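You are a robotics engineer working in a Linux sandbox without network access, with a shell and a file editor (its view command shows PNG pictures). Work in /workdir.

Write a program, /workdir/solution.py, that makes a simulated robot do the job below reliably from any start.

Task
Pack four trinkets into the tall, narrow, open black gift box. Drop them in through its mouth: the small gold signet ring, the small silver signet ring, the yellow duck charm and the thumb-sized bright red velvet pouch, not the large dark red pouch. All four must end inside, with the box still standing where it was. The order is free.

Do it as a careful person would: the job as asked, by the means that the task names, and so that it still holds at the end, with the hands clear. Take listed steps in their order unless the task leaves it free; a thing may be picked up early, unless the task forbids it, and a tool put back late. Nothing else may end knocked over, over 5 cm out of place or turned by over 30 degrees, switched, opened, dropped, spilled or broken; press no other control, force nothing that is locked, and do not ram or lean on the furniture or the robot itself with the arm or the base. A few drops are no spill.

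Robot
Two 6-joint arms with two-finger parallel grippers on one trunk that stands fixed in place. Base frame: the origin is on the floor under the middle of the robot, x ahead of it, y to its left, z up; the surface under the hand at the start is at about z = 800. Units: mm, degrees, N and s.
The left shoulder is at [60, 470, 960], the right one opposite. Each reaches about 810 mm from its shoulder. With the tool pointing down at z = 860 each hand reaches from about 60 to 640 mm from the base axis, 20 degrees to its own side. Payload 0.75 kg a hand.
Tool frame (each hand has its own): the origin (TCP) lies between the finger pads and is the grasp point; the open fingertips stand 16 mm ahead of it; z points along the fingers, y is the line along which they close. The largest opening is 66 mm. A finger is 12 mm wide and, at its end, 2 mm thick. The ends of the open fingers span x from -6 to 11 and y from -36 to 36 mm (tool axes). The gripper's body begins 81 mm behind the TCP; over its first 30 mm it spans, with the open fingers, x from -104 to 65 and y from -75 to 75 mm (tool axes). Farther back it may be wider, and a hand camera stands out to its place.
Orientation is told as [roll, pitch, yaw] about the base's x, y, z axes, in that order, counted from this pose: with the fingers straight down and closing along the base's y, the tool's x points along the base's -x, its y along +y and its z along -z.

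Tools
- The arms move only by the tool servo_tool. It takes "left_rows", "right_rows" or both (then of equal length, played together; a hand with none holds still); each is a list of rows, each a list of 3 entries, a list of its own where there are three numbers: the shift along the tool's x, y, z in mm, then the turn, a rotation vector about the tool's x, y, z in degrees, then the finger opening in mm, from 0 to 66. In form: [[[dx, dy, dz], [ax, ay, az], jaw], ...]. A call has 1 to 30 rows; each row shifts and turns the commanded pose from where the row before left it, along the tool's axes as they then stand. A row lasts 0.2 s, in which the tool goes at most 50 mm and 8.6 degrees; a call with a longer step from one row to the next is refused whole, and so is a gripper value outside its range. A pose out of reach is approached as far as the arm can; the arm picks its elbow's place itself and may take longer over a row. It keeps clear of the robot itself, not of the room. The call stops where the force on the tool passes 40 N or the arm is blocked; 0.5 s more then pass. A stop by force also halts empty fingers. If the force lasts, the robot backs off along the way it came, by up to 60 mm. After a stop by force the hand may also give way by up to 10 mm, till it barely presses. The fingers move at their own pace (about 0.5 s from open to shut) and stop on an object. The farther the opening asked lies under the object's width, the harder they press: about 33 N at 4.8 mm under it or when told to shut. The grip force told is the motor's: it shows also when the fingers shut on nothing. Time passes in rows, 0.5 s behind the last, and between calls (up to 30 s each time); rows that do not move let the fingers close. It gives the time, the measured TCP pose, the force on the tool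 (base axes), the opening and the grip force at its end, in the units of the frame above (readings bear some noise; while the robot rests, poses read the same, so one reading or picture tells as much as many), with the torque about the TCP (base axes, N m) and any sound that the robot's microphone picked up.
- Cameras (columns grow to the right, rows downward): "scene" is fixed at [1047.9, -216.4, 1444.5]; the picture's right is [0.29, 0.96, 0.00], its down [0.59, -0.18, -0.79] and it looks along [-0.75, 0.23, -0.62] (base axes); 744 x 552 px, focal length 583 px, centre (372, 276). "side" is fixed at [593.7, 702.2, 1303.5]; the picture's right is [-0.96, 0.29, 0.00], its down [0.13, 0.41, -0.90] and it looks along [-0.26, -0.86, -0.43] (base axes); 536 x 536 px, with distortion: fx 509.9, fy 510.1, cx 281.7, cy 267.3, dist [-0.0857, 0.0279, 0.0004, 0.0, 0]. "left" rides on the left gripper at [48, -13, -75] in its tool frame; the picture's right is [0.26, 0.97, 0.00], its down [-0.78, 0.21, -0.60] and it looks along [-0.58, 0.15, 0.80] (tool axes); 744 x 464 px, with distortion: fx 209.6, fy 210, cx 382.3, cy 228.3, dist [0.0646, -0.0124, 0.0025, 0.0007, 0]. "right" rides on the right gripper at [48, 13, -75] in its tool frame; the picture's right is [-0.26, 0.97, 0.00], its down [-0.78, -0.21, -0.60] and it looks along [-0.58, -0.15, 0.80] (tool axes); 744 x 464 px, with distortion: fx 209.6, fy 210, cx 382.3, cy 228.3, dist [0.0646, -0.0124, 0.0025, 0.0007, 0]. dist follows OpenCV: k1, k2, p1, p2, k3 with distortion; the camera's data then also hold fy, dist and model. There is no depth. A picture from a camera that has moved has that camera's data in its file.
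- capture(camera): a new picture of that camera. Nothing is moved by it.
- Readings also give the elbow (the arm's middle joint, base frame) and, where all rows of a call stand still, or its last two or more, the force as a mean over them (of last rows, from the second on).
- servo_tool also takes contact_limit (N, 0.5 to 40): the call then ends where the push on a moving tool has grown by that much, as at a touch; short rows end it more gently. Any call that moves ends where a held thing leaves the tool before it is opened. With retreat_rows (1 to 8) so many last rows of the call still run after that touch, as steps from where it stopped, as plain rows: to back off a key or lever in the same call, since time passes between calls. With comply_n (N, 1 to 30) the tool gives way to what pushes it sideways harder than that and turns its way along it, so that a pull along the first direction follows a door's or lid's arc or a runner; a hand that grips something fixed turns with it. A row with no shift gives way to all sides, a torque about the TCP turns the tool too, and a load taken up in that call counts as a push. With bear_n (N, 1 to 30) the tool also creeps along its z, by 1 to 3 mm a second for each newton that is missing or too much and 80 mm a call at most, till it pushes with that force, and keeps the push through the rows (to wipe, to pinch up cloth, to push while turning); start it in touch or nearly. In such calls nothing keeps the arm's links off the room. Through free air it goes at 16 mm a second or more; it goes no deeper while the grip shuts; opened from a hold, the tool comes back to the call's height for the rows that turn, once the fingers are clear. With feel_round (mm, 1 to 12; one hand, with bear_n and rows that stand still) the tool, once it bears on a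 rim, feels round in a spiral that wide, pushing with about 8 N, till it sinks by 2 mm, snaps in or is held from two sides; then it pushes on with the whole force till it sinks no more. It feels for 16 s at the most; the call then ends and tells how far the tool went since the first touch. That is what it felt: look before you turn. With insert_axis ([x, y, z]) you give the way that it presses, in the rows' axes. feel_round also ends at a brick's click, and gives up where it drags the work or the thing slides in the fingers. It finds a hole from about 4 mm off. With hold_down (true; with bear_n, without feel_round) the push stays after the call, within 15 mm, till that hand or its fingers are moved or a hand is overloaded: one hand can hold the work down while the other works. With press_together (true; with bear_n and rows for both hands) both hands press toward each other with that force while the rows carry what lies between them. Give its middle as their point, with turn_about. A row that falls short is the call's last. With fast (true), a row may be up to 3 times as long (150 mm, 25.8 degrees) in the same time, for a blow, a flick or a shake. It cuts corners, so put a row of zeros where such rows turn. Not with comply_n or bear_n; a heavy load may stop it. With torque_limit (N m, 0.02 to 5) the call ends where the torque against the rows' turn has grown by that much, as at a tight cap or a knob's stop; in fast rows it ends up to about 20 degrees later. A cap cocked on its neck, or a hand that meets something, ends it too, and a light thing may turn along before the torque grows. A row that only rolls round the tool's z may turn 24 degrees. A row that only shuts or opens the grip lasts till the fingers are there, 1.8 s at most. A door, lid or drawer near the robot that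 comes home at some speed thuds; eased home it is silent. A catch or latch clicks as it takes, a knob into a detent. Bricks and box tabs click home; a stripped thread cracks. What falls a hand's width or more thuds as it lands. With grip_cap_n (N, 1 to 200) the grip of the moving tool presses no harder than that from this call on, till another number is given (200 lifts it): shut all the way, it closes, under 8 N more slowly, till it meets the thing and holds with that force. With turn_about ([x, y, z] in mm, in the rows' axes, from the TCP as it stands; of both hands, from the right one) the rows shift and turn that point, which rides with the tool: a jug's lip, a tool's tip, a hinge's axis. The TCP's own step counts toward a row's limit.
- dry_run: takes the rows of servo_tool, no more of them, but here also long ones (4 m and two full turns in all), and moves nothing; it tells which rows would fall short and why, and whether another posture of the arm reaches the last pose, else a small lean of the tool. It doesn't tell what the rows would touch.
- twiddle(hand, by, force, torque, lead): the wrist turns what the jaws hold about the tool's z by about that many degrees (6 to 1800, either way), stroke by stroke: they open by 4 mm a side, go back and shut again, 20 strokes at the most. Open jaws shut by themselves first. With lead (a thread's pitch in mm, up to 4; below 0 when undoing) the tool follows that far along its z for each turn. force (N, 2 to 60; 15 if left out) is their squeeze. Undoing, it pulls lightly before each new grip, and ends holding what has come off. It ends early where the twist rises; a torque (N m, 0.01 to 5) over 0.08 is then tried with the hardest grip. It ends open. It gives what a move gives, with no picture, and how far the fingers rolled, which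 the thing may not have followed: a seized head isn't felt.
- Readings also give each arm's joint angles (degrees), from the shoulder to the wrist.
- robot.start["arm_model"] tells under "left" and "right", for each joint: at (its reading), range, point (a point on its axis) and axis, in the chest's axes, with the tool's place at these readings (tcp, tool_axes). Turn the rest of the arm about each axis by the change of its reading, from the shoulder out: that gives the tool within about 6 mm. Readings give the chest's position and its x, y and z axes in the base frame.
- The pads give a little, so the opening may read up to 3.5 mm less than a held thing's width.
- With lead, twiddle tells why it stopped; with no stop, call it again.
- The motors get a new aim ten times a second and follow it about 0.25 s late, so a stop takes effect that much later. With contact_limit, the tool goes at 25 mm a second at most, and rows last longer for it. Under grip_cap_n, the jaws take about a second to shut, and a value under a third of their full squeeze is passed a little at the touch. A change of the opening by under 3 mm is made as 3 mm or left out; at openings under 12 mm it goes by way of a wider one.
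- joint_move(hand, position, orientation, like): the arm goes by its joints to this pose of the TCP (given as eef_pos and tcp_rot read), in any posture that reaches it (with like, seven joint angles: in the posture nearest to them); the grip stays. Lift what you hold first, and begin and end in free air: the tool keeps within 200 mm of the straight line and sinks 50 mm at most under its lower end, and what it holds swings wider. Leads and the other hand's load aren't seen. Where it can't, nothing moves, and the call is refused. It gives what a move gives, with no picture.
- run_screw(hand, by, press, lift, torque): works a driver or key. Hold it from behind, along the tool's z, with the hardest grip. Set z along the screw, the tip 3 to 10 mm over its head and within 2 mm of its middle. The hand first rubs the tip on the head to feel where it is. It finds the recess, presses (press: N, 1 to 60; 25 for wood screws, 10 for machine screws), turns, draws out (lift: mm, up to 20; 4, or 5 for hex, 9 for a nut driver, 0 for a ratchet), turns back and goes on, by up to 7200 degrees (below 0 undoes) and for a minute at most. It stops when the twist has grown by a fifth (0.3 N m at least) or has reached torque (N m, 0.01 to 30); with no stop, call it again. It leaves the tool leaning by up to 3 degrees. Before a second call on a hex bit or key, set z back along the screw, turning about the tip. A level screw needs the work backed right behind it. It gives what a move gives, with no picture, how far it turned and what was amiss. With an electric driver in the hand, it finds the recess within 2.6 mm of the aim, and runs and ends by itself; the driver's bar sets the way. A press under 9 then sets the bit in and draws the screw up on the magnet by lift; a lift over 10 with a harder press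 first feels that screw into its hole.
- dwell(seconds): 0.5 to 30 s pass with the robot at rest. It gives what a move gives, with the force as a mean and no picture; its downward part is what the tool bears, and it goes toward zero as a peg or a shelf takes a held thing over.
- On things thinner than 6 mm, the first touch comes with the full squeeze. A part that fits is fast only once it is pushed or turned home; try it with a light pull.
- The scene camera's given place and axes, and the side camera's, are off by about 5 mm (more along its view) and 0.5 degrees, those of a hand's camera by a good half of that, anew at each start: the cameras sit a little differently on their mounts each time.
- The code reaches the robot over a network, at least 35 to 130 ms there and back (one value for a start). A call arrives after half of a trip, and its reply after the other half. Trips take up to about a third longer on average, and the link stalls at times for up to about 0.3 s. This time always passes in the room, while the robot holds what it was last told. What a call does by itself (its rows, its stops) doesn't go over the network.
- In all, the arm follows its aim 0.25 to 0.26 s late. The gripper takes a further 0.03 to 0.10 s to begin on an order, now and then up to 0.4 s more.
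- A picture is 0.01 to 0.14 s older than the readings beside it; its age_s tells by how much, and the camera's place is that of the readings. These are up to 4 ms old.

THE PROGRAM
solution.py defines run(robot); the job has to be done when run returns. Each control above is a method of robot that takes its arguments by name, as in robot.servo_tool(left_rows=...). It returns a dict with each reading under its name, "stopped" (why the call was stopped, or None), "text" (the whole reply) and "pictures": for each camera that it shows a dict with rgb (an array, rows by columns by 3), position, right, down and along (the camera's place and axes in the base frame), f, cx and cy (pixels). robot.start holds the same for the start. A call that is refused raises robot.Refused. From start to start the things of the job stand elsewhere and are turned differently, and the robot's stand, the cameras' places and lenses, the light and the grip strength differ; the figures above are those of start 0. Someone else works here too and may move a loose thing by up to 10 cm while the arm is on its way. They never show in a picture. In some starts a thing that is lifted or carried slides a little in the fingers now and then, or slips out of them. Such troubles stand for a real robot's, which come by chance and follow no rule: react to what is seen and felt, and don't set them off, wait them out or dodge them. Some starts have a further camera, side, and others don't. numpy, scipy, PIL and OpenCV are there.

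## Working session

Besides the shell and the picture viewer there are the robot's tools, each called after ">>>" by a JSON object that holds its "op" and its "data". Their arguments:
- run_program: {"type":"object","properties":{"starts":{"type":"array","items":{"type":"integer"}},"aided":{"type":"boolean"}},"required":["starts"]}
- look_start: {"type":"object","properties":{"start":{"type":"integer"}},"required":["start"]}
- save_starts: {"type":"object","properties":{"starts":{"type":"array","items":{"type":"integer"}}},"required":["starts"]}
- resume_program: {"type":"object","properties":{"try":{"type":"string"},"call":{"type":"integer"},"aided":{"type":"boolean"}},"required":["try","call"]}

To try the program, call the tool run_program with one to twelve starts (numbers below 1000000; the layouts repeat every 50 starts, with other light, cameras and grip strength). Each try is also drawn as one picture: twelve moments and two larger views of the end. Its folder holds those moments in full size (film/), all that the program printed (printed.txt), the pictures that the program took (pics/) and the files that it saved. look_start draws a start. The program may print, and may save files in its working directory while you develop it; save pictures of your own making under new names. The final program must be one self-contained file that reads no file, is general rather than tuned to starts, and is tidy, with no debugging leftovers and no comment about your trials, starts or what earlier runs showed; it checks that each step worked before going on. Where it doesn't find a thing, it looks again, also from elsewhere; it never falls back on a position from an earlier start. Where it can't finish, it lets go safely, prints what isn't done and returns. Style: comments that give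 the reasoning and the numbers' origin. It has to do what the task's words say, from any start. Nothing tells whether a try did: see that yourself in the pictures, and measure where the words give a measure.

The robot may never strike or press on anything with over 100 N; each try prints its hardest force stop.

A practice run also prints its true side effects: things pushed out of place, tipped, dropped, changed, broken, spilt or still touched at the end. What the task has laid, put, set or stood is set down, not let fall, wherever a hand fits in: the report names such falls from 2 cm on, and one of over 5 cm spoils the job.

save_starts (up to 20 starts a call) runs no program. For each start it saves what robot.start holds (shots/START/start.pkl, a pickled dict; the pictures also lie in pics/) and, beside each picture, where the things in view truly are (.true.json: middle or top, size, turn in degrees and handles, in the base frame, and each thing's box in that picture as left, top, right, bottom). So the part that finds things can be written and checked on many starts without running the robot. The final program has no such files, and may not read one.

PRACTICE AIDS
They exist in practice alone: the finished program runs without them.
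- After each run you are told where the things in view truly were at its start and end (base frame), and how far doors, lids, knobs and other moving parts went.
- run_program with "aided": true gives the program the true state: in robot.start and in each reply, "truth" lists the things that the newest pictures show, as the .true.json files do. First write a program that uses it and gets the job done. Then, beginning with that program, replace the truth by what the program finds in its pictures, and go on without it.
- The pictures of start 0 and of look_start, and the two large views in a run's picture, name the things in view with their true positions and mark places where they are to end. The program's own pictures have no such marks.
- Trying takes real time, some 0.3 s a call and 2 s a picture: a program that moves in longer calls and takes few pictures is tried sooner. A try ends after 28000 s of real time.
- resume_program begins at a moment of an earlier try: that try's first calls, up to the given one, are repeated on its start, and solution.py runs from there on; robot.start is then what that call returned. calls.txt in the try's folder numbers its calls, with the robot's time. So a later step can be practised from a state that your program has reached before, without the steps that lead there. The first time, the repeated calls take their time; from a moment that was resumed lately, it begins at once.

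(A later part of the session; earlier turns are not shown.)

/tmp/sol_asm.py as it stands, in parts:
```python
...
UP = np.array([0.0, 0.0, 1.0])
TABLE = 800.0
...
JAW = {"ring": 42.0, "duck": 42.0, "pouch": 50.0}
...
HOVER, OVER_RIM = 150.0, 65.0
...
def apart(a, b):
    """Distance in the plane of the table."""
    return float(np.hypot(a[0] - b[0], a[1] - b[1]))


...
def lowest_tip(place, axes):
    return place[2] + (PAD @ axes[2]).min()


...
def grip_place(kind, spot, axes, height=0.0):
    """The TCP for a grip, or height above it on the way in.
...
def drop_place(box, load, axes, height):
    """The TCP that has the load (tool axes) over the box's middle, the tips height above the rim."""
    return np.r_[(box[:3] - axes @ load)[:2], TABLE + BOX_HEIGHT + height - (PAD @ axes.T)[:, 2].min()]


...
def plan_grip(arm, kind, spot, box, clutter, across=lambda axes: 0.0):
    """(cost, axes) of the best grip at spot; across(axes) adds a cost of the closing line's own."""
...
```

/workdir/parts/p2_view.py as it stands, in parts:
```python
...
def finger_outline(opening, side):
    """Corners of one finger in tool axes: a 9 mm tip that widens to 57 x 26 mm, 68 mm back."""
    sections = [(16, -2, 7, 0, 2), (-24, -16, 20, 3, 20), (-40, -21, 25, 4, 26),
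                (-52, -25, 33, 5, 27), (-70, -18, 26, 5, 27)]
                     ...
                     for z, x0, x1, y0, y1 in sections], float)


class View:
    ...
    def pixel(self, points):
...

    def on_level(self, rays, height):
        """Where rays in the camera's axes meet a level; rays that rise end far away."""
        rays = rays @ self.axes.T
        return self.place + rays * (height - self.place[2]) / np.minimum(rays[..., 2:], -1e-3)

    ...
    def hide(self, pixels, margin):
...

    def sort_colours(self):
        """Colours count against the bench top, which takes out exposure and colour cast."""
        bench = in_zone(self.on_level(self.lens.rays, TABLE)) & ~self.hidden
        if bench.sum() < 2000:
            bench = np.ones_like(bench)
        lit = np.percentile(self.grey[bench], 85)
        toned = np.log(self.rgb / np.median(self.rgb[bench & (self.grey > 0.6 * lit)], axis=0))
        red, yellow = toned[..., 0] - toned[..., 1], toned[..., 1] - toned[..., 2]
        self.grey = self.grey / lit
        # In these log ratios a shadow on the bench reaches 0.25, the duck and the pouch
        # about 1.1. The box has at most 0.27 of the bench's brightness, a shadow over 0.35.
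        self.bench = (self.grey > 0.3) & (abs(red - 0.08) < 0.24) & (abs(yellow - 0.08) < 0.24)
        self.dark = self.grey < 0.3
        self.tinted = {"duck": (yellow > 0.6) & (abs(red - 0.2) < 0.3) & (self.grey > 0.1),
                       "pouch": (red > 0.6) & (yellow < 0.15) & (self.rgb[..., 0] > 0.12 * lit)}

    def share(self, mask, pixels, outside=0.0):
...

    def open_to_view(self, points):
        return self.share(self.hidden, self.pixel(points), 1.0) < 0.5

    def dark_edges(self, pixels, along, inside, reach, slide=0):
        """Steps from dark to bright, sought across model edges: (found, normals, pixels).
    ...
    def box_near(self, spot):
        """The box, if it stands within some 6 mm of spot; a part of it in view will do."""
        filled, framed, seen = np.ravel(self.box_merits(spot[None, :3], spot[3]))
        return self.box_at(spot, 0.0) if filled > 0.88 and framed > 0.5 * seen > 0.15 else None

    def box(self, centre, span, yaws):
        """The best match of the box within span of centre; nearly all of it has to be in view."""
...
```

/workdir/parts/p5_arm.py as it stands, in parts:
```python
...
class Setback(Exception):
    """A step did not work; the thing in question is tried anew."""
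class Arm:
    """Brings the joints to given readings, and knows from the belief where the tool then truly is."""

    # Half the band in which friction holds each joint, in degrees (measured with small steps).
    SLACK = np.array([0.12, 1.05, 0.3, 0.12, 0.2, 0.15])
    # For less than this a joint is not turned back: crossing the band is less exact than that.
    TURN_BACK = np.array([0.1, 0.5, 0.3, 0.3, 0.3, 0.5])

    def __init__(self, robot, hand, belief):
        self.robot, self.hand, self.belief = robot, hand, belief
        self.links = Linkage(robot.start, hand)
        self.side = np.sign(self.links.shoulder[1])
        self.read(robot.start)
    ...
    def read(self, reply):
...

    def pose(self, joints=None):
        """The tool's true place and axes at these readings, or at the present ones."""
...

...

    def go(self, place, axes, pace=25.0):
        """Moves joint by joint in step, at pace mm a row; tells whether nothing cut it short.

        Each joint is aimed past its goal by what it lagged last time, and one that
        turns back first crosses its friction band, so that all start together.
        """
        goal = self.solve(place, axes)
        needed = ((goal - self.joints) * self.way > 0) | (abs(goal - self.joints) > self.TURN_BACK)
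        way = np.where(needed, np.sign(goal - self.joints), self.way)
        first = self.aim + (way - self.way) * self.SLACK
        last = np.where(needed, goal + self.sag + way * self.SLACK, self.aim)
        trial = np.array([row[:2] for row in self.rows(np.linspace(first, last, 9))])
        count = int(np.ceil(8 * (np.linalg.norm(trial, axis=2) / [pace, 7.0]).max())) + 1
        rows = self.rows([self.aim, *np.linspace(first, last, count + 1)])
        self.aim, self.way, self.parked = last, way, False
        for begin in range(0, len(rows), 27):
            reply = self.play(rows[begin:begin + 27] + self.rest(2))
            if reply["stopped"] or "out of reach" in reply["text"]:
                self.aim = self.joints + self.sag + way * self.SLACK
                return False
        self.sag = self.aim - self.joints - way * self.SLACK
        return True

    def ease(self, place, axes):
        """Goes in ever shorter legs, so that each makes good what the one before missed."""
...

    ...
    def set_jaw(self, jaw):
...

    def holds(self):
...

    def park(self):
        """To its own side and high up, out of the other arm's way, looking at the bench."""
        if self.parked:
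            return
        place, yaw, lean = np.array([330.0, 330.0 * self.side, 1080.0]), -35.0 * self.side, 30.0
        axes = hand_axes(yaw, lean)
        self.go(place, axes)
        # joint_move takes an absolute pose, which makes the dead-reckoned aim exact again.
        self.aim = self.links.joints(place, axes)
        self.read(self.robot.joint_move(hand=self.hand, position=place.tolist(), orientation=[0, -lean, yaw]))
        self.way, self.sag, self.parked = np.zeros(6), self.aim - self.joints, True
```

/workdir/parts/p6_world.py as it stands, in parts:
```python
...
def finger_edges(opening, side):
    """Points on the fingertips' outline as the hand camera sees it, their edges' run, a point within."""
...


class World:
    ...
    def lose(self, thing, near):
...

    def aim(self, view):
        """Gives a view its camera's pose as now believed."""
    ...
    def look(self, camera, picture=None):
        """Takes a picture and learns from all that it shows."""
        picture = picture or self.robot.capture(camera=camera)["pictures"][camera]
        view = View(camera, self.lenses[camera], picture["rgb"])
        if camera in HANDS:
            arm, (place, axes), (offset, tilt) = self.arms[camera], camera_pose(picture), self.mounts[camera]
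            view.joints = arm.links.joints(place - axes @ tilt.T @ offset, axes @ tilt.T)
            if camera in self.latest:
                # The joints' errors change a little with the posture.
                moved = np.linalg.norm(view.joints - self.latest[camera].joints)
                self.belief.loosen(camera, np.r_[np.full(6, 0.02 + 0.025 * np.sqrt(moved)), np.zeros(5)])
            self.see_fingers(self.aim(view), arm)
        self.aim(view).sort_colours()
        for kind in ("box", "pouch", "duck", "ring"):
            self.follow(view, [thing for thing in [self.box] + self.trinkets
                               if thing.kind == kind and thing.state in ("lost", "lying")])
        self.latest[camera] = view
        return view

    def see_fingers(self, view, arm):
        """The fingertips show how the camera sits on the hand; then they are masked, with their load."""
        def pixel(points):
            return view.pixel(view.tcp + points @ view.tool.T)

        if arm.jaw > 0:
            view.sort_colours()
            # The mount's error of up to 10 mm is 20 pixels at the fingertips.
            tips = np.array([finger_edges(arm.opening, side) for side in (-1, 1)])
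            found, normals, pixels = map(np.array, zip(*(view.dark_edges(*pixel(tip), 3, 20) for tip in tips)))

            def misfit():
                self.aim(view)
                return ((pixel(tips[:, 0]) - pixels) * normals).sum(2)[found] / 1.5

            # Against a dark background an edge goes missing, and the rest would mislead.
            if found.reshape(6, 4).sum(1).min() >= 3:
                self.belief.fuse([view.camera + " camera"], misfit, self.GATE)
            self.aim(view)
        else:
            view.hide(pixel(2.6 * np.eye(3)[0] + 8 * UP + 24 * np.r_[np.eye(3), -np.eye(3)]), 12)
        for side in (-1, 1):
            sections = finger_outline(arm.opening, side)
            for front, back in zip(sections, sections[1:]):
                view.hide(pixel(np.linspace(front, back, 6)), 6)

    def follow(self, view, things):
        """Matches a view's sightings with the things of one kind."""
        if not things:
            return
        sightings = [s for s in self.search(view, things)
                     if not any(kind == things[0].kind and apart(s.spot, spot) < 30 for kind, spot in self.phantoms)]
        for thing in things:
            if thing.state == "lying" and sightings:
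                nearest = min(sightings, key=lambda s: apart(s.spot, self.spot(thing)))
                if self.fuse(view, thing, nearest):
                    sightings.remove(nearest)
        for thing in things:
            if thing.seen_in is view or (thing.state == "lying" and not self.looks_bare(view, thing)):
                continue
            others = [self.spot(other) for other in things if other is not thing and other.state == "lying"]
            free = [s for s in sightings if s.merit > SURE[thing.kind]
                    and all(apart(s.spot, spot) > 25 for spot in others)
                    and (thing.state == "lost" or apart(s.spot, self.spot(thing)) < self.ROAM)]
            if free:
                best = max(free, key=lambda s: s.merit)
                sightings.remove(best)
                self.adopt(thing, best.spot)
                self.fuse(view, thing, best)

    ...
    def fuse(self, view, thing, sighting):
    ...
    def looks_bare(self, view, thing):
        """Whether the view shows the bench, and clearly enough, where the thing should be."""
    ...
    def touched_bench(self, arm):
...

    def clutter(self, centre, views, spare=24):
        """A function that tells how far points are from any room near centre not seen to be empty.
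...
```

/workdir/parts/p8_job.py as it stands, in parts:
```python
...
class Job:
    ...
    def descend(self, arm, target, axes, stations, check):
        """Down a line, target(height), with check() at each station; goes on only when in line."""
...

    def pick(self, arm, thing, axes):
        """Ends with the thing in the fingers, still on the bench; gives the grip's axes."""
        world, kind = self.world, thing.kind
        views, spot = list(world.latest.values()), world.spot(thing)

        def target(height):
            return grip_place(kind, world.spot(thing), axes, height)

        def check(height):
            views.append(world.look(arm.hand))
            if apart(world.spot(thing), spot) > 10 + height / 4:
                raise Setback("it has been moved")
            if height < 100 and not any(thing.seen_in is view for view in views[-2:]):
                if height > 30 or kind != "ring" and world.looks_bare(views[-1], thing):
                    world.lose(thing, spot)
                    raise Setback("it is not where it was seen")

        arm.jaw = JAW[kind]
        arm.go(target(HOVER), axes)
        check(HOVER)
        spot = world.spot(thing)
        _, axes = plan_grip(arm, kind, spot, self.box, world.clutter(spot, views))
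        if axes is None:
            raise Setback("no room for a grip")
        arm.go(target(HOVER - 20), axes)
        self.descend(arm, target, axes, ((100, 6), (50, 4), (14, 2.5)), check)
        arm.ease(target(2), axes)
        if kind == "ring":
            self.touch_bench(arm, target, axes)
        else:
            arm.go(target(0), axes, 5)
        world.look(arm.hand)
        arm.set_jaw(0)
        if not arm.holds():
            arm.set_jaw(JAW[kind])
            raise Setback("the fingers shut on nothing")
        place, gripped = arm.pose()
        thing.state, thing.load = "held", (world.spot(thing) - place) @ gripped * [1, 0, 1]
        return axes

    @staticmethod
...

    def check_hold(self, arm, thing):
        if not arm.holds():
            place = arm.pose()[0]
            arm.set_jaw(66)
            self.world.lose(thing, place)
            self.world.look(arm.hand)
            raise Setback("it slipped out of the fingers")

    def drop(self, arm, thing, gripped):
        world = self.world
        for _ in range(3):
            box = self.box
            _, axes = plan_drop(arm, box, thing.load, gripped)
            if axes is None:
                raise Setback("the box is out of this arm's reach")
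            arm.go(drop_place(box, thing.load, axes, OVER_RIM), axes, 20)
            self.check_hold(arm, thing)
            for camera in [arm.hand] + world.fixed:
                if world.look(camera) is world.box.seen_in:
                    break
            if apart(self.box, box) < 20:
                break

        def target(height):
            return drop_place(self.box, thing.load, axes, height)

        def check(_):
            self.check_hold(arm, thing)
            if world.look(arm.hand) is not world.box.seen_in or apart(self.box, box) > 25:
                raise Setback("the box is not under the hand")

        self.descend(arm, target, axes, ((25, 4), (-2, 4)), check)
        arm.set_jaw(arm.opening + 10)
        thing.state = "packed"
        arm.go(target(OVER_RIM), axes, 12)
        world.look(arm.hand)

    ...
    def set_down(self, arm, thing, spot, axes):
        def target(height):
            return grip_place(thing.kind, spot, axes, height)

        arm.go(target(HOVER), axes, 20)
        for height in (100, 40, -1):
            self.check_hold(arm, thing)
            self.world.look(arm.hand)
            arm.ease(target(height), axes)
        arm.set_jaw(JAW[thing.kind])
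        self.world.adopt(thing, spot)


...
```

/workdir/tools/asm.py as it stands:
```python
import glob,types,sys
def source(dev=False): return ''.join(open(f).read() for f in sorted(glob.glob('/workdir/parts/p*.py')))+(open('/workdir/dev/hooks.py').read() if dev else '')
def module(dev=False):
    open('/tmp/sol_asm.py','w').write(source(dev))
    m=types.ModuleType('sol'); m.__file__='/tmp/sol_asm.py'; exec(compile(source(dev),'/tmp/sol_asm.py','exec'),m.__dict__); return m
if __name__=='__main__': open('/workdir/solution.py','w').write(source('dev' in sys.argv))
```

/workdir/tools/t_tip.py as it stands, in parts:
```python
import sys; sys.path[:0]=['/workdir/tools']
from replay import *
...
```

View /workdir/view/a.jpg

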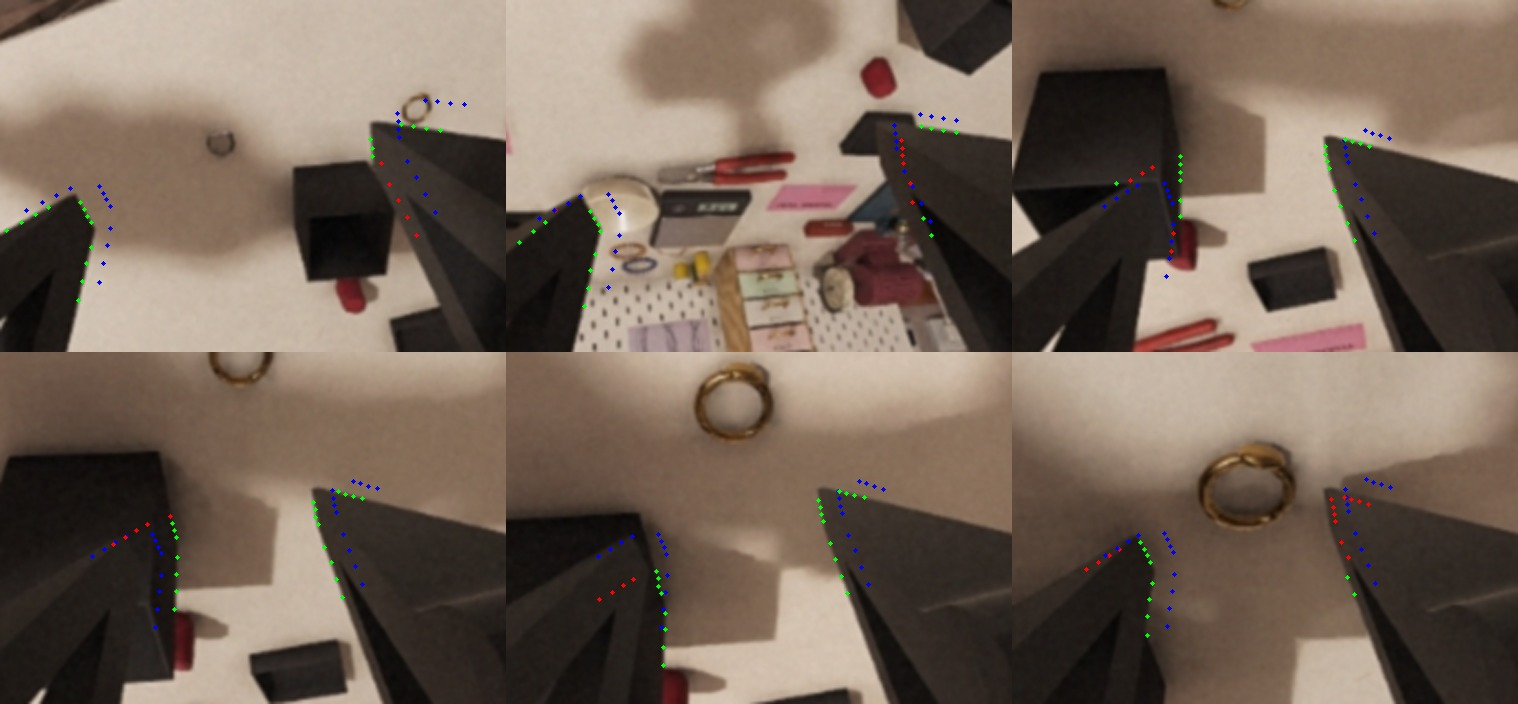

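```bash
cd /workdir && python3 - <<'EOF'
import sys; sys.path.insert(0,'/workdir/tools'); from ed import sub
p='/workdir/parts/p6_world.py'; s=open(p).read()
i=s.index('    def see_fingers'); j=s.index('    def follow')
s=s[:i]+'''    def fit_finger(self, view, opening, side):
        """A fingertip's outline shows how the camera sits on the hand."""
        tip = finger_edges(opening, side)
        # The mount's error of up to 10 mm is 20 pixels at the fingertips.
        found, normals, pixels = view.dark_edges(*view.hand_pixel(tip), 3, 20)

        def misfit():
            return ((self.aim(view).hand_pixel(tip[0]) - pixels) * normals).sum(1)[found] / 1.2

        # Against a dark background an edge goes missing, and the rest would mislead.
        if found.reshape(3, 4).sum(1).min() >= 3:
            self.belief.fuse([view.camera + " camera"], misfit, self.GATE)
        self.aim(view)

    def mask_hand(self, view, arm):
        """Hides the fingers and what they hold; empty ones first serve to fit the mount."""
        if arm.jaw == 0:
            view.hide(view.hand_pixel([2.6, 0, 8] + 24 * np.r_[np.eye(3), -np.eye(3)]), 12)
        else:
            view.sort_colours()
            for side in (-1, 1):
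                self.fit_finger(view, arm.opening, side)
        for side in (-1, 1):
            sections = finger_outline(arm.opening, side)
            for front, back in zip(sections, sections[1:]):
                view.hide(view.hand_pixel(np.linspace(front, back, 6)), 6)

'''+s[j:]
s=s.replace('self.see_fingers(','self.mask_hand(')
open(p,'w').write(s)
sub('parts/p2_view.py',('''    def on_level(''','''    def hand_pixel(self, points):
        return self.pixel(self.tcp + points @ self.tool.T)

    def on_level('''),('filled > 0.88 and framed > 0.5 * seen > 0.15','filled > 0.88 and framed > 0.3 * seen > 0.1'),
('''    def open_to_view(self, points):
        return self.share(self.hidden, self.pixel(points), 1.0) < 0.5

''',''),('self.dark = self.grey < 0.3','self.dark = self.grey < 0.33'))
sub('parts/p5_arm.py',('def go(self, place, axes, pace=25.0):','def go(self, place, axes, pace=25.0, learn=True):'),
('''        self.sag = self.aim - self.joints - way * self.SLACK
        return True''','''        if learn:
            self.sag = self.aim - self.joints - way * self.SLACK
        return True'''),('SLACK = np.array([0.12, 1.05, 0.3, 0.12, 0.2, 0.15])','SLACK = np.array([0.12, 1.15, 0.37, 0.1, 0.25, 0.1])'),('-35.0 * self.side, 30.0','-35.0 * self.side, 15.0'))
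p='/workdir/parts/p8_job.py'; s=open(p).read()
i=s.index('    def pick('); j=s.index('    def check_hold')
s=s[:i]+'''    def pick(self, arm, thing, axes):
        """Ends with the thing in the fingers, still on the bench; gives the grip's axes."""
        world, kind = self.world, thing.kind
        views, spot = list(world.latest.values()), world.spot(thing)

        def target(height):
            return grip_place(kind, world.spot(thing), axes, height)

        def check(height):
            views.append(world.look(arm.hand))
            if apart(world.spot(thing), spot) > 10 + height / 4:
                raise Setback("it has been moved")
            if thing.seen_in is views[-1]:
                return
            if world.looks_bare(views[-1], thing) and height <= 100:
                world.lose(thing, spot)
                raise Setback("it is gone from its place")
            if height == 50 and not any(thing.seen_in is view for view in views[-4:]):
                world.lose(thing, spot)
                world.phantoms.append((kind, spot))
                raise Setback("what lies there looks otherwise from near")

        arm.jaw = JAW[kind]
        arm.go(target(HOVER), axes)
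        check(HOVER)
        spot = world.spot(thing)
        _, axes = plan_grip(arm, kind, spot, self.box, world.clutter(spot, views))
        if axes is None:
            raise Setback("no room for a grip")
        arm.go(target(HOVER - 20), axes)
        self.descend(arm, target, axes, ((100, 6), (50, 4)), check)
        for _ in range(3):
            self.descend(arm, target, axes, ((14, 2.5),), check)
            # A ring's band is only 4 mm high, so the fingertips go right down on the bench.
            self.sink(arm, target, axes, -10 if kind == "ring" else 0)
            check(0)
            place = arm.pose()[0]
            if abs((place - target(0)) @ np.cross(axes[:, 1], UP)) < 3:
                break
            arm.go(target(25), axes, 10)
        arm.set_jaw(0)
        if not arm.holds():
            arm.set_jaw(JAW[kind])
            raise Setback("the fingers shut on nothing")
        place, gripped = arm.pose()
        thing.state, thing.load = "held", (world.spot(thing) - place) @ gripped * [1, 0, 1]
        return axes

    def sink(self, arm, target, axes, deepest):
        """Down to the height deepest in steps of 2.5 mm, or till the fingertips rest on the bench.

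        They do when they stay 3 mm behind, a push of 2 to 5 N; where the bench is not
        expected yet it takes 6 mm, since a sticking joint lags too.
        """
        arm.go(target(8), axes, 5)
        tip = lowest_tip(*arm.pose())
        for height in np.arange(5.0, deepest - 1, -2.5):
            arm.go(target(height), axes, 5, learn=False)
            before, tip = tip, lowest_tip(*arm.pose())
            lag = tip - lowest_tip(target(height), axes)
            if before - tip < 1 and lag > np.clip(tip - TABLE + 1, 3, 6):
                self.world.touched_bench(arm)
                return

'''+s[j:]
i=s.index('        def target(height):\n            return drop_place'); j=s.index('        arm.set_jaw(arm.opening + 10)')
s=s[:i]+'''        def target(height):
            return drop_place(self.box, thing.load, axes, height)

        def check(_):
            self.check_hold(arm, thing)
            views.append(world.look(arm.hand))
            gone = world.box.seen_in is not views[-1] and world.looks_bare(views[-1], world.box)
            if gone or apart(self.box, box) > 25 or not any(world.box.seen_in is view for view in views):
                raise Setback("the box is not under the hand")

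        # The tips go 2 mm into the mouth; a leaning finger would meet the rim, so it stays higher.
        self.descend(arm, target, axes, ((25, 4), (8 * abs(axes[2, 0]) - 2, 4)), check)
'''+s[j:]
s=s.replace('''            for camera in [arm.hand] + world.fixed:
                if world.look(camera) is world.box.seen_in:
                    break
''','''            views = [world.look(arm.hand)]
            if world.box.seen_in is not views[0]:
                for camera in world.fixed:
                    world.look(camera)
''')
s=s.replace('''        for height in (100, 40, -1):
            self.check_hold(arm, thing)
            self.world.look(arm.hand)
            arm.ease(target(height), axes)
''','''        for height in (100, 50, 14):
            self.check_hold(arm, thing)
            self.world.look(arm.hand)
            arm.ease(target(height), axes)
        self.sink(arm, target, axes, -2.5)
''')
open(p,'w').write(s)
EOF
python3 tools/t_tip.py 008; python3 tools/t_start.py | cut -c1-90 | awk '{ if ($0 ~ /LOST| [0-9][0-9]+\(/) print }'; python3 tools/asm.py dev
```

```text
8_start1 [0.7 0.2]
_start10 []
_start14 [1.2 0.9]
_start18 [ 2.7 -1.3]
8_start2 [1.8 3.3 1.5]
_start34 [0.1 0.5]
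4 1.4s  box 236(sc) first 3(si) secon 4(ri) duck 3(le) pouch 6(ri) [ 0.1 -0.  -0.1 -1.9  0
14 1.3s  box 6(ri) first 31(ri) secon 33(ri) duck 6(le) pouch 8(si) [ 0.1  0.1 -0.  -1.3 -
18 1.2s  box 15(le) first 5(ri) secon 4(ri) duck 2(le) pouch 4(ri) [ 1.9 -0.6 -0.1 -5.7  0
22 1.4s  box 11(ri) first 7(ri) secon 6(sc) duck 7(le) pouch 3(ri) [ 1.4 -0.3  0.4  0.1  0
23 1.3s  box 8(ri) first 7(ri) secon 10(ri) duck 8(le) pouch 9(ri) [ 0.   0.3 -0.1  2.4 -0
34 1.2s  box 8(ri) first 9(le) secon 7(ri) duck 12(le) pouch 8(si) [-0.4  0.6  0.1  0.5 -0
```

```bash
cd /workdir && wc -l parts/*.py && cat parts/p1_geo.py parts/p2_view.py
```

```text
  106 parts/p1_geo.py
  252 parts/p2_view.py
   42 parts/p3_kin.py
   53 parts/p4_belief.py
  105 parts/p5_arm.py
  199 parts/p6_world.py
  119 parts/p7_plan.py
  265 parts/p8_job.py
 1141 total
import itertools

import cv2
import numpy as np
from scipy import ndimage
from scipy.spatial.transform import Rotation

HANDS = ("left", "right")
UP = np.array([0.0, 0.0, 1.0])
TABLE = 800.0
ZONE = ((150.0, 790.0), (-410.0, 410.0))
BOX_HALF, BOX_HEIGHT = 30.0, 75.0
RING_RADIUS = 9.4
BOX_SIZE = np.array([BOX_HALF, BOX_HALF, BOX_HEIGHT / 2])
BOX_FRAME = np.array([p for p in itertools.product((-1, 0, 1), repeat=3) if np.abs(p).sum() > 1])
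SPOKES = np.array([[np.cos(a), np.sin(a), 0] for a in np.radians(np.arange(0, 360, 15))])
MIDDLE = {"ring": 3.0, "duck": 8.0, "pouch": 18.0, "box": 0.0}
VAGUE = {"ring": [60, 60, 0.5, 3], "duck": [60, 60, 1.5, 1], "pouch": [60, 60, 3, 1], "box": [60, 60, 0.3, 20]}
SURE = {"ring": 0.6, "duck": 0.5, "pouch": 0.5, "box": 0.55}
TIP_LIFT = {"ring": 0.0, "duck": 1.0, "pouch": 8.0}
GIRTH = {"ring": 2.0, "duck": 8.0, "pouch": 16.0}
JAW = {"ring": 42.0, "duck": 42.0, "pouch": 50.0}
GRIP = 15.0
RELAY_COST = 12.0
HOVER, OVER_RIM = 150.0, 65.0


def turn(vector):
    """Rotation matrix of a rotation vector in degrees."""
    return cv2.Rodrigues(np.radians(np.asarray(vector, float)))[0]


def turn_between(first, second):
    """Rotation vector in degrees, in the axes of first, that leads to second."""
    return Rotation.from_matrix(first.T @ second).as_rotvec(degrees=True)


def unit(vectors):
    return vectors / np.linalg.norm(vectors, axis=-1, keepdims=True)


def apart(a, b):
    """Distance in the plane of the table."""
    return float(np.hypot(a[0] - b[0], a[1] - b[1]))


def in_zone(p):
    return ((p[..., 0] > ZONE[0][0]) & (p[..., 0] < ZONE[0][1])
            & (p[..., 1] > ZONE[1][0]) & (p[..., 1] < ZONE[1][1]))


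def disc(radius):
    size = 2 * max(1, int(round(radius))) + 1
    return cv2.getStructuringElement(cv2.MORPH_ELLIPSE, (size, size))


class Lens:
    """A camera's inner geometry, with the ray and the solid angle of each pixel."""

    def __init__(self, picture):
        self.height, self.width = picture["rgb"].shape[:2]
        self.focal = np.array([picture["f"], picture.get("fy", picture["f"])], float)
        self.centre = np.array([picture["cx"], picture["cy"]], float)
        self.dist = np.zeros(5)
        told = np.ravel(picture.get("dist", []))[:5]
        self.dist[:len(told)] = told
        pixels = np.dstack(np.meshgrid(np.arange(self.width), np.arange(self.height)))
        flat = (pixels - self.centre) / self.focal
        ideal = flat.copy()
        for _ in range(12):
            ideal += flat - self.distort(ideal)
        self.rays = unit(np.dstack([ideal, np.ones(ideal.shape[:2])]))
        self.solid = np.linalg.norm(np.cross(np.gradient(self.rays, axis=0),
                                             np.gradient(self.rays, axis=1)), axis=2)
        self.widest = 1.1 * np.linalg.norm(ideal, axis=2).max()

    def distort(self, ideal):
        k1, k2, p1, p2, k3 = self.dist
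        x, y = ideal[..., 0], ideal[..., 1]
        rr = x * x + y * y
        gain = 1 + rr * (k1 + rr * (k2 + rr * k3))
        return np.stack([x * gain + 2 * p1 * x * y + p2 * (rr + 2 * x * x),
                         y * gain + 2 * p2 * x * y + p1 * (rr + 2 * y * y)], -1)

    def pixel(self, points):
        """Pixels of points in the camera's axes; what lies out of view stays out of it."""
        ideal = points[..., :2] / np.maximum(points[..., 2:], 1e-3)
        spread = np.linalg.norm(ideal, axis=-1, keepdims=True)
        ideal = ideal * np.minimum(1.0, self.widest / np.maximum(spread, 1e-9))
        return self.distort(ideal) * self.focal + self.centre


def sample(image, pixels, outside=0.0):
    """Bilinear look-up of a one-channel picture at any array of pixels."""
    return ndimage.map_coordinates(image, [pixels[..., 1], pixels[..., 0]], np.float32,
                                   order=1, cval=outside)


def camera_pose(picture):
    axes = np.array([picture["right"], picture["down"], picture["along"]], float).T
    return np.array(picture["position"], float), Rotation.from_matrix(axes).as_matrix()


def tool_pose(reading, hand):
    turned = Rotation.from_euler("xyz", reading[hand + "_tcp_rot"], degrees=True).as_matrix()
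    return np.array(reading[hand + "_eef_pos"], float), turned @ np.diag([-1.0, 1.0, -1.0])


# ---------------------------------------------------------------- pictures

class Sighting:
    """Points of a thing (own axes), and the pixels that they were seen at along some normals."""

    def __init__(self, spot, merit, points, normals, pixels, noise):
        self.spot, self.merit = spot, merit
        self.points, self.normals, self.pixels, self.noise = points, normals, pixels, noise


def placed(kind, spot, points):
    """A thing's own points in the base frame. spot is x, y, z and the box's yaw or a ring's oversize in %."""
    return spot[:3] + (points @ turn([0, 0, spot[3]]).T if kind == "box" else points * (1 + spot[3] / 100))


def finger_outline(opening, side):
    """Corners of one finger in tool axes: a 9 mm tip that widens to 57 x 26 mm, 68 mm back."""
    sections = [(16, -2, 7, 0, 2), (-24, -16, 20, 3, 20), (-40, -21, 25, 4, 26),
                (-52, -25, 33, 5, 27), (-70, -18, 26, 5, 27)]
    return np.array([[[x, side * (opening / 2 + y), z] for x in (x0, x1) for y in (y0, y1)]
                     for z, x0, x1, y0, y1 in sections], float)


class View:
    """One picture, sorted into colour classes, with the camera's best known pose."""

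    def __init__(self, camera, lens, rgb):
        self.camera, self.lens = camera, lens
        self.rgb = cv2.GaussianBlur(rgb.astype(np.float32), (0, 0), 0.7) + 1
        # Blue weighs most: gold stands out least in red.
        self.grey = self.rgb @ np.float32([0.2, 0.3, 0.5])
        self.hidden = np.zeros(self.grey.shape, bool)
        self.place = self.axes = self.joints = self.tcp = self.tool = None

    def pixel(self, points):
        return self.lens.pixel((points - self.place) @ self.axes)

    def hand_pixel(self, points):
        return self.pixel(self.tcp + points @ self.tool.T)

    def on_level(self, rays, height):
        """Where rays in the camera's axes meet a level; rays that rise end far away."""
        rays = rays @ self.axes.T
        return self.place + rays * (height - self.place[2]) / np.minimum(rays[..., 2:], -1e-3)

    def scale(self, point):
        """Pixels per mm at a point."""
        return self.lens.focal[0] / max(20.0, (point - self.place) @ self.axes[:, 2])

    def hide(self, pixels, margin):
        patch = np.zeros(self.grey.shape, np.uint8)
        cv2.fillConvexPoly(patch, cv2.convexHull(np.int32(pixels.reshape(-1, 2))), 1)
        self.hidden |= cv2.dilate(patch, disc(margin)) > 0

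    def sort_colours(self):
        """Colours count against the bench top, which takes out exposure and colour cast."""
        bench = in_zone(self.on_level(self.lens.rays, TABLE)) & ~self.hidden
        if bench.sum() < 2000:
            bench = np.ones_like(bench)
        lit = np.percentile(self.grey[bench], 85)
        toned = np.log(self.rgb / np.median(self.rgb[bench & (self.grey > 0.6 * lit)], axis=0))
        red, yellow = toned[..., 0] - toned[..., 1], toned[..., 1] - toned[..., 2]
        self.grey = self.grey / lit
        # In these log ratios a shadow on the bench reaches 0.25, the duck and the pouch
        # about 1.1. The box has at most 0.27 of the bench's brightness, a shadow over 0.35.
        self.bench = (self.grey > 0.3) & (abs(red - 0.08) < 0.24) & (abs(yellow - 0.08) < 0.24)
        self.dark = self.grey < 0.33
        self.tinted = {"duck": (yellow > 0.6) & (abs(red - 0.2) < 0.3) & (self.grey > 0.1),
                       "pouch": (red > 0.6) & (yellow < 0.15) & (self.rgb[..., 0] > 0.12 * lit)}

    def share(self, mask, pixels, outside=0.0):
        return sample(mask.view(np.uint8), pixels, outside)

    def dark_edges(self, pixels, along, inside, reach, slide=0):
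        """Steps from dark to bright, sought across model edges: (found, normals, pixels).

        With slide, the whole model is first shifted by up to so many pixels to where it fits best.
        """
        normals = unit(along - pixels)[:, ::-1] * [1, -1]
        normals *= np.sign(((pixels - inside) * normals).sum(1, keepdims=True))
        shifted = pixels + np.mgrid[-slide:slide + 1, -slide:slide + 1].reshape(2, -1).T[:, None]
        within, without = (sample(self.grey, shifted + side * normals, 1.0) for side in (-2, 2))
        pixels = shifted[np.clip(1 - within / without, 0, 0.6).sum(1).argmax()]
        steps = np.arange(-reach - 3, reach + 3.01, 0.25)
        levels = sample(self.grey, pixels[:, None] + normals[:, None] * steps[:, None], np.nan)
        dark, bright = levels[:, :-24], levels[:, 24:]
        rise = np.nan_to_num(levels[:, 16:-8] - levels[:, 8:-16]) * (dark < 0.55 * bright)
        best, rows = rise.argmax(1), np.arange(len(pixels))
        found = (rise[rows, best] > 0.08) & (best > 0) & (best < rise.shape[1] - 1)
        return found, normals, pixels + normals * steps[best + 12, None]

    # -- rings

    def rings(self, centre, span, sizes):
        """Thin circles of a ring's size on the bench, at most span from centre."""
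        xs, ys = (np.arange(c - s, c + s + 1.0) for c, s in zip(centre, span))
        grid = np.stack(np.meshgrid(xs, ys, TABLE + MIDDLE["ring"], indexing="ij"), -1)[:, :, 0]
        pixels = self.pixel(grid)
        grey = sample(self.grey, pixels)
        # A median over 13 mm wipes out the band and keeps the edges of shadows.
        ground = cv2.medianBlur(np.uint8(np.clip(grey * 180, 0, 255)), 13) / np.float32(180)
        marks = np.minimum(abs(grey - ground) / np.maximum(ground, 0.25), 0.25)
        marks *= 1 - self.share(self.hidden, pixels, 1.0)
        radius = np.hypot(*np.mgrid[-20:21, -20:21])
        scores = []
        for size in sizes:
            off = abs(radius - size * RING_RADIUS)
            band, beside = off < 1.5, (off > 4) & (off < 7)
            scores.append(cv2.filter2D(marks, -1, band / band.sum() - beside / beside.sum()))
        top = np.max(scores, axis=0)
        peaks = np.argwhere((top == cv2.dilate(top, disc(10))) & (top > 0.03))
        peaks = sorted(map(tuple, peaks), key=lambda at: -top[at])[:25]
        # A ring lies by itself, unlike a rivet or the eye of a pendant.
        plain = np.pad((marks < 0.12) * self.share(self.bench | self.hidden, pixels, 1.0), 20)
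        found = []
        for i, j in peaks:
            ring = self.ring_at(grid[i, j], RING_RADIUS * sizes[np.argmax([score[i, j] for score in scores])])
            if ring:
                ring.alone = plain[i:i + 41, j:j + 41][radius > 17].mean()
                ring.merit *= ring.alone ** 2 * np.exp(-((ring.size - 1) / 0.3) ** 2)
                found.append(ring)
        return found

    def band(self, centre, radius):
        """Along each spoke: whether both ends are bench, whether a band crosses it, where, how strongly."""
        steps = np.linspace(0.4, 1.7, 40)
        pixels = self.pixel(centre + SPOKES[:, None] * (radius * steps)[:, None])
        levels = sample(self.grey, pixels)
        inner, outer = levels[:, :3].mean(1), levels[:, -3:].mean(1)
        ground = inner[:, None] + np.outer(outer - inner, np.linspace(0, 1, len(steps)))
        marks = (abs(levels - ground) / np.maximum(ground, 0.2))[:, 6:-10]
        bare = self.share(self.bench & ~self.hidden, pixels[:, [0, -1]]).min(1) > 0.5
        contrast = marks.max(1)
        # A shadow's edge leaves a mark too, but a weaker one than the step that it makes.
        crossed = bare & (contrast > np.maximum(0.06, 0.7 * abs(outer - inner) / (outer + 0.01)))
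        weights = np.maximum(marks - 0.4 * contrast[:, None], 1e-6)
        return bare, crossed, radius * (weights @ steps[6:-10]) / weights.sum(1), contrast

    def ring_at(self, centre, radius):
        """Fits a circle to the band's middle line."""
        for _ in range(3):
            _, good, radii, contrast = self.band(centre, radius)
            if good.sum() < 15:
                return None
            terms, trust = np.c_[SPOKES[:, :2], np.ones(len(SPOKES))], good * 1.0
            for _ in range(4):
                fit = np.linalg.lstsq(terms * trust[:, None], radii * trust, rcond=None)[0]
                misfit = abs(terms @ fit - radii)
                trust = good / np.sqrt(1 + (misfit / 0.4) ** 2)
            centre, radius = centre + [fit[0], fit[1], 0], fit[2]
            if not 0.7 < radius / RING_RADIUS < 1.35:
                return None
        round_share = np.mean(good & (misfit < 0.13 * radius))
        if round_share < 0.55:
            return None
        pixels = self.pixel(centre + radius * SPOKES[::3])
        ring = Sighting(centre, round_share * min(np.median(contrast[good]), 0.25) * 4,
                        RING_RADIUS * SPOKES[::3], unit(pixels - self.pixel(centre)), pixels,
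                        0.4 + 0.2 * self.scale(centre))
        ring.size = radius / RING_RADIUS
        return ring

    # -- duck and pouch

    def blobs(self, kind):
        """Patches of the duck's yellow or the pouch's red that have its size and lie alone."""
        mask = cv2.morphologyEx(np.uint8(self.tinted[kind] & ~self.hidden), cv2.MORPH_CLOSE, disc(1))
        count, labels, stats, _ = cv2.connectedComponentsWithStats(mask)
        found = []
        for label in range(1, count):
            left, top, width, height, area = stats[label]
            if area < 20 or not (0 < left < self.lens.width - width and 0 < top < self.lens.height - height):
                continue
            crop = np.s_[max(top - 12, 0):top + height + 12, max(left - 12, 0):left + width + 12]
            blob = self.blob_at(kind, crop, ndimage.binary_fill_holes(labels[crop] == label))
            if blob:
                found.append(blob)
        return found

    def blob_at(self, kind, crop, patch):
        rays, solid = self.lens.rays[crop], self.lens.solid[crop]
        # The duck's body is a ball under a thin star and a bead: its thickest part is its middle.
        depth = cv2.distanceTransform(np.uint8(patch), cv2.DIST_L2, 5)
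        core = patch if kind == "pouch" else depth > 0.6 * depth.max()
        ray = unit(solid[core] @ rays[core])
        spot = self.on_level(ray, TABLE + MIDDLE[kind])
        if not in_zone(spot):
            return None
        distance = np.linalg.norm(spot - self.place)
        area = solid[patch].sum() * distance ** 2
        spread, _ = np.linalg.eigh(np.cov(rays[patch].T * distance, aweights=solid[patch]))
        breadth, length = 4 * np.sqrt(np.maximum(spread[1:], 1e-6))
        fringe = (cv2.dilate(np.uint8(patch), disc(6)) > cv2.dilate(np.uint8(patch), disc(3)))
        alone = np.mean(self.bench[crop][fringe & ~self.hidden[crop]]) if (fringe & ~self.hidden[crop]).any() else 0
        least, most, longest = {"duck": (90, 480, 48), "pouch": (330, 1500, 58)}[kind]
        fullness = area / (np.pi / 4 * breadth * length)
        if not (least < area < most and length < min(longest, 3 * breadth) and alone > 0.4 and fullness > 0.65):
            return None
        pixel = self.lens.pixel(ray)
        cut = (fringe & self.hidden[crop]).sum() / fringe.sum()
        blob = Sighting(spot, alone * min(fullness, 1.0), np.zeros((2, 3)), np.eye(2), np.array([pixel, pixel]),
                        0.5 + (1.2 + 15 * cut) * self.scale(spot))
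        blob.area, blob.breadth, blob.length, blob.cut = area, breadth, length, cut
        return blob

    # -- box

    def box_merits(self, feet, yaw):
        """How well a box standing at each of feet is dark within and has the bench around its outline."""
        inner, outer = (self.pixel(feet[:, None] + (BOX_FRAME * (BOX_SIZE + grow) + BOX_SIZE * UP) @ turn([0, 0, yaw]).T)
                        for grow in (-6, 6))
        seen = (1 - self.share(self.hidden, inner, 1.0)).sum(1)
        filled = (self.share(self.dark & ~self.hidden, inner).sum(1) + 1) / (seen + 1)
        # Of the 20 points of the larger frame about 11 lie outside the outline.
        framed = np.minimum(self.share(self.bench & ~self.hidden, outer).sum(1) / 11, 1.2)
        return filled ** 3, framed, seen / len(BOX_FRAME)

    def box_near(self, spot):
        """The box, if it stands within some 6 mm of spot; a part of it in view will do."""
        filled, framed, seen = np.ravel(self.box_merits(spot[None, :3], spot[3]))
        return self.box_at(spot, 0.0) if filled > 0.88 and framed > 0.3 * seen > 0.1 else None

    def box(self, centre, span, yaws):
        """The best match of the box within span of centre; nearly all of it has to be in view."""
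        xs, ys = (np.arange(c - s, c + s + 1.0, 4.0) for c, s in zip(centre, span))
        feet = np.stack(np.meshgrid(xs, ys, TABLE), -1).reshape(-1, 3)
        core = self.pixel(feet[:, None] + BOX_SIZE * UP + 15 * np.r_[np.eye(3), -np.eye(3)])
        feet = feet[in_zone(feet) & (self.share(self.dark & ~self.hidden, core).mean(1) > 0.8)]
        merit, spot = 0.0, None
        for yaw in yaws if len(feet) else ():
            filled, framed, seen = self.box_merits(feet, yaw)
            merits = filled * framed * (seen > 0.75)
            if merits.max() > merit:
                merit, spot = merits.max(), np.r_[feet[merits.argmax()], yaw]
        return self.box_at(spot, merit) if merit > 0.4 else None

    def box_at(self, spot, merit):
        """The outline's edges: those between a face that looks at the camera and one that doesn't."""
        eye = (self.place - spot[:3]) @ turn([0, 0, spot[3]]) - BOX_SIZE * UP
        edges = [edge for edge in BOX_FRAME if np.abs(edge).sum() == 2 and (edge * eye > BOX_SIZE).sum() == 1]
        points, along = (np.array([(edge + (part + on) * (edge == 0) + UP) * BOX_SIZE for edge in edges
                                   for part in np.linspace(-0.75, 0.75, 6)]) for on in (0, 0.01))
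        middle = spot[:3] + BOX_SIZE * UP
        found, normals, pixels = self.dark_edges(
            self.pixel(placed("box", spot, points)), self.pixel(placed("box", spot, along)),
            self.pixel(middle), 2 + 7 * self.scale(middle))
        found &= self.share(self.hidden, pixels, 1.0) < 0.5
        if found.sum() < 10:
            return None
        return Sighting(spot, merit, points[found], normals[found], pixels[found], 1.8)
```

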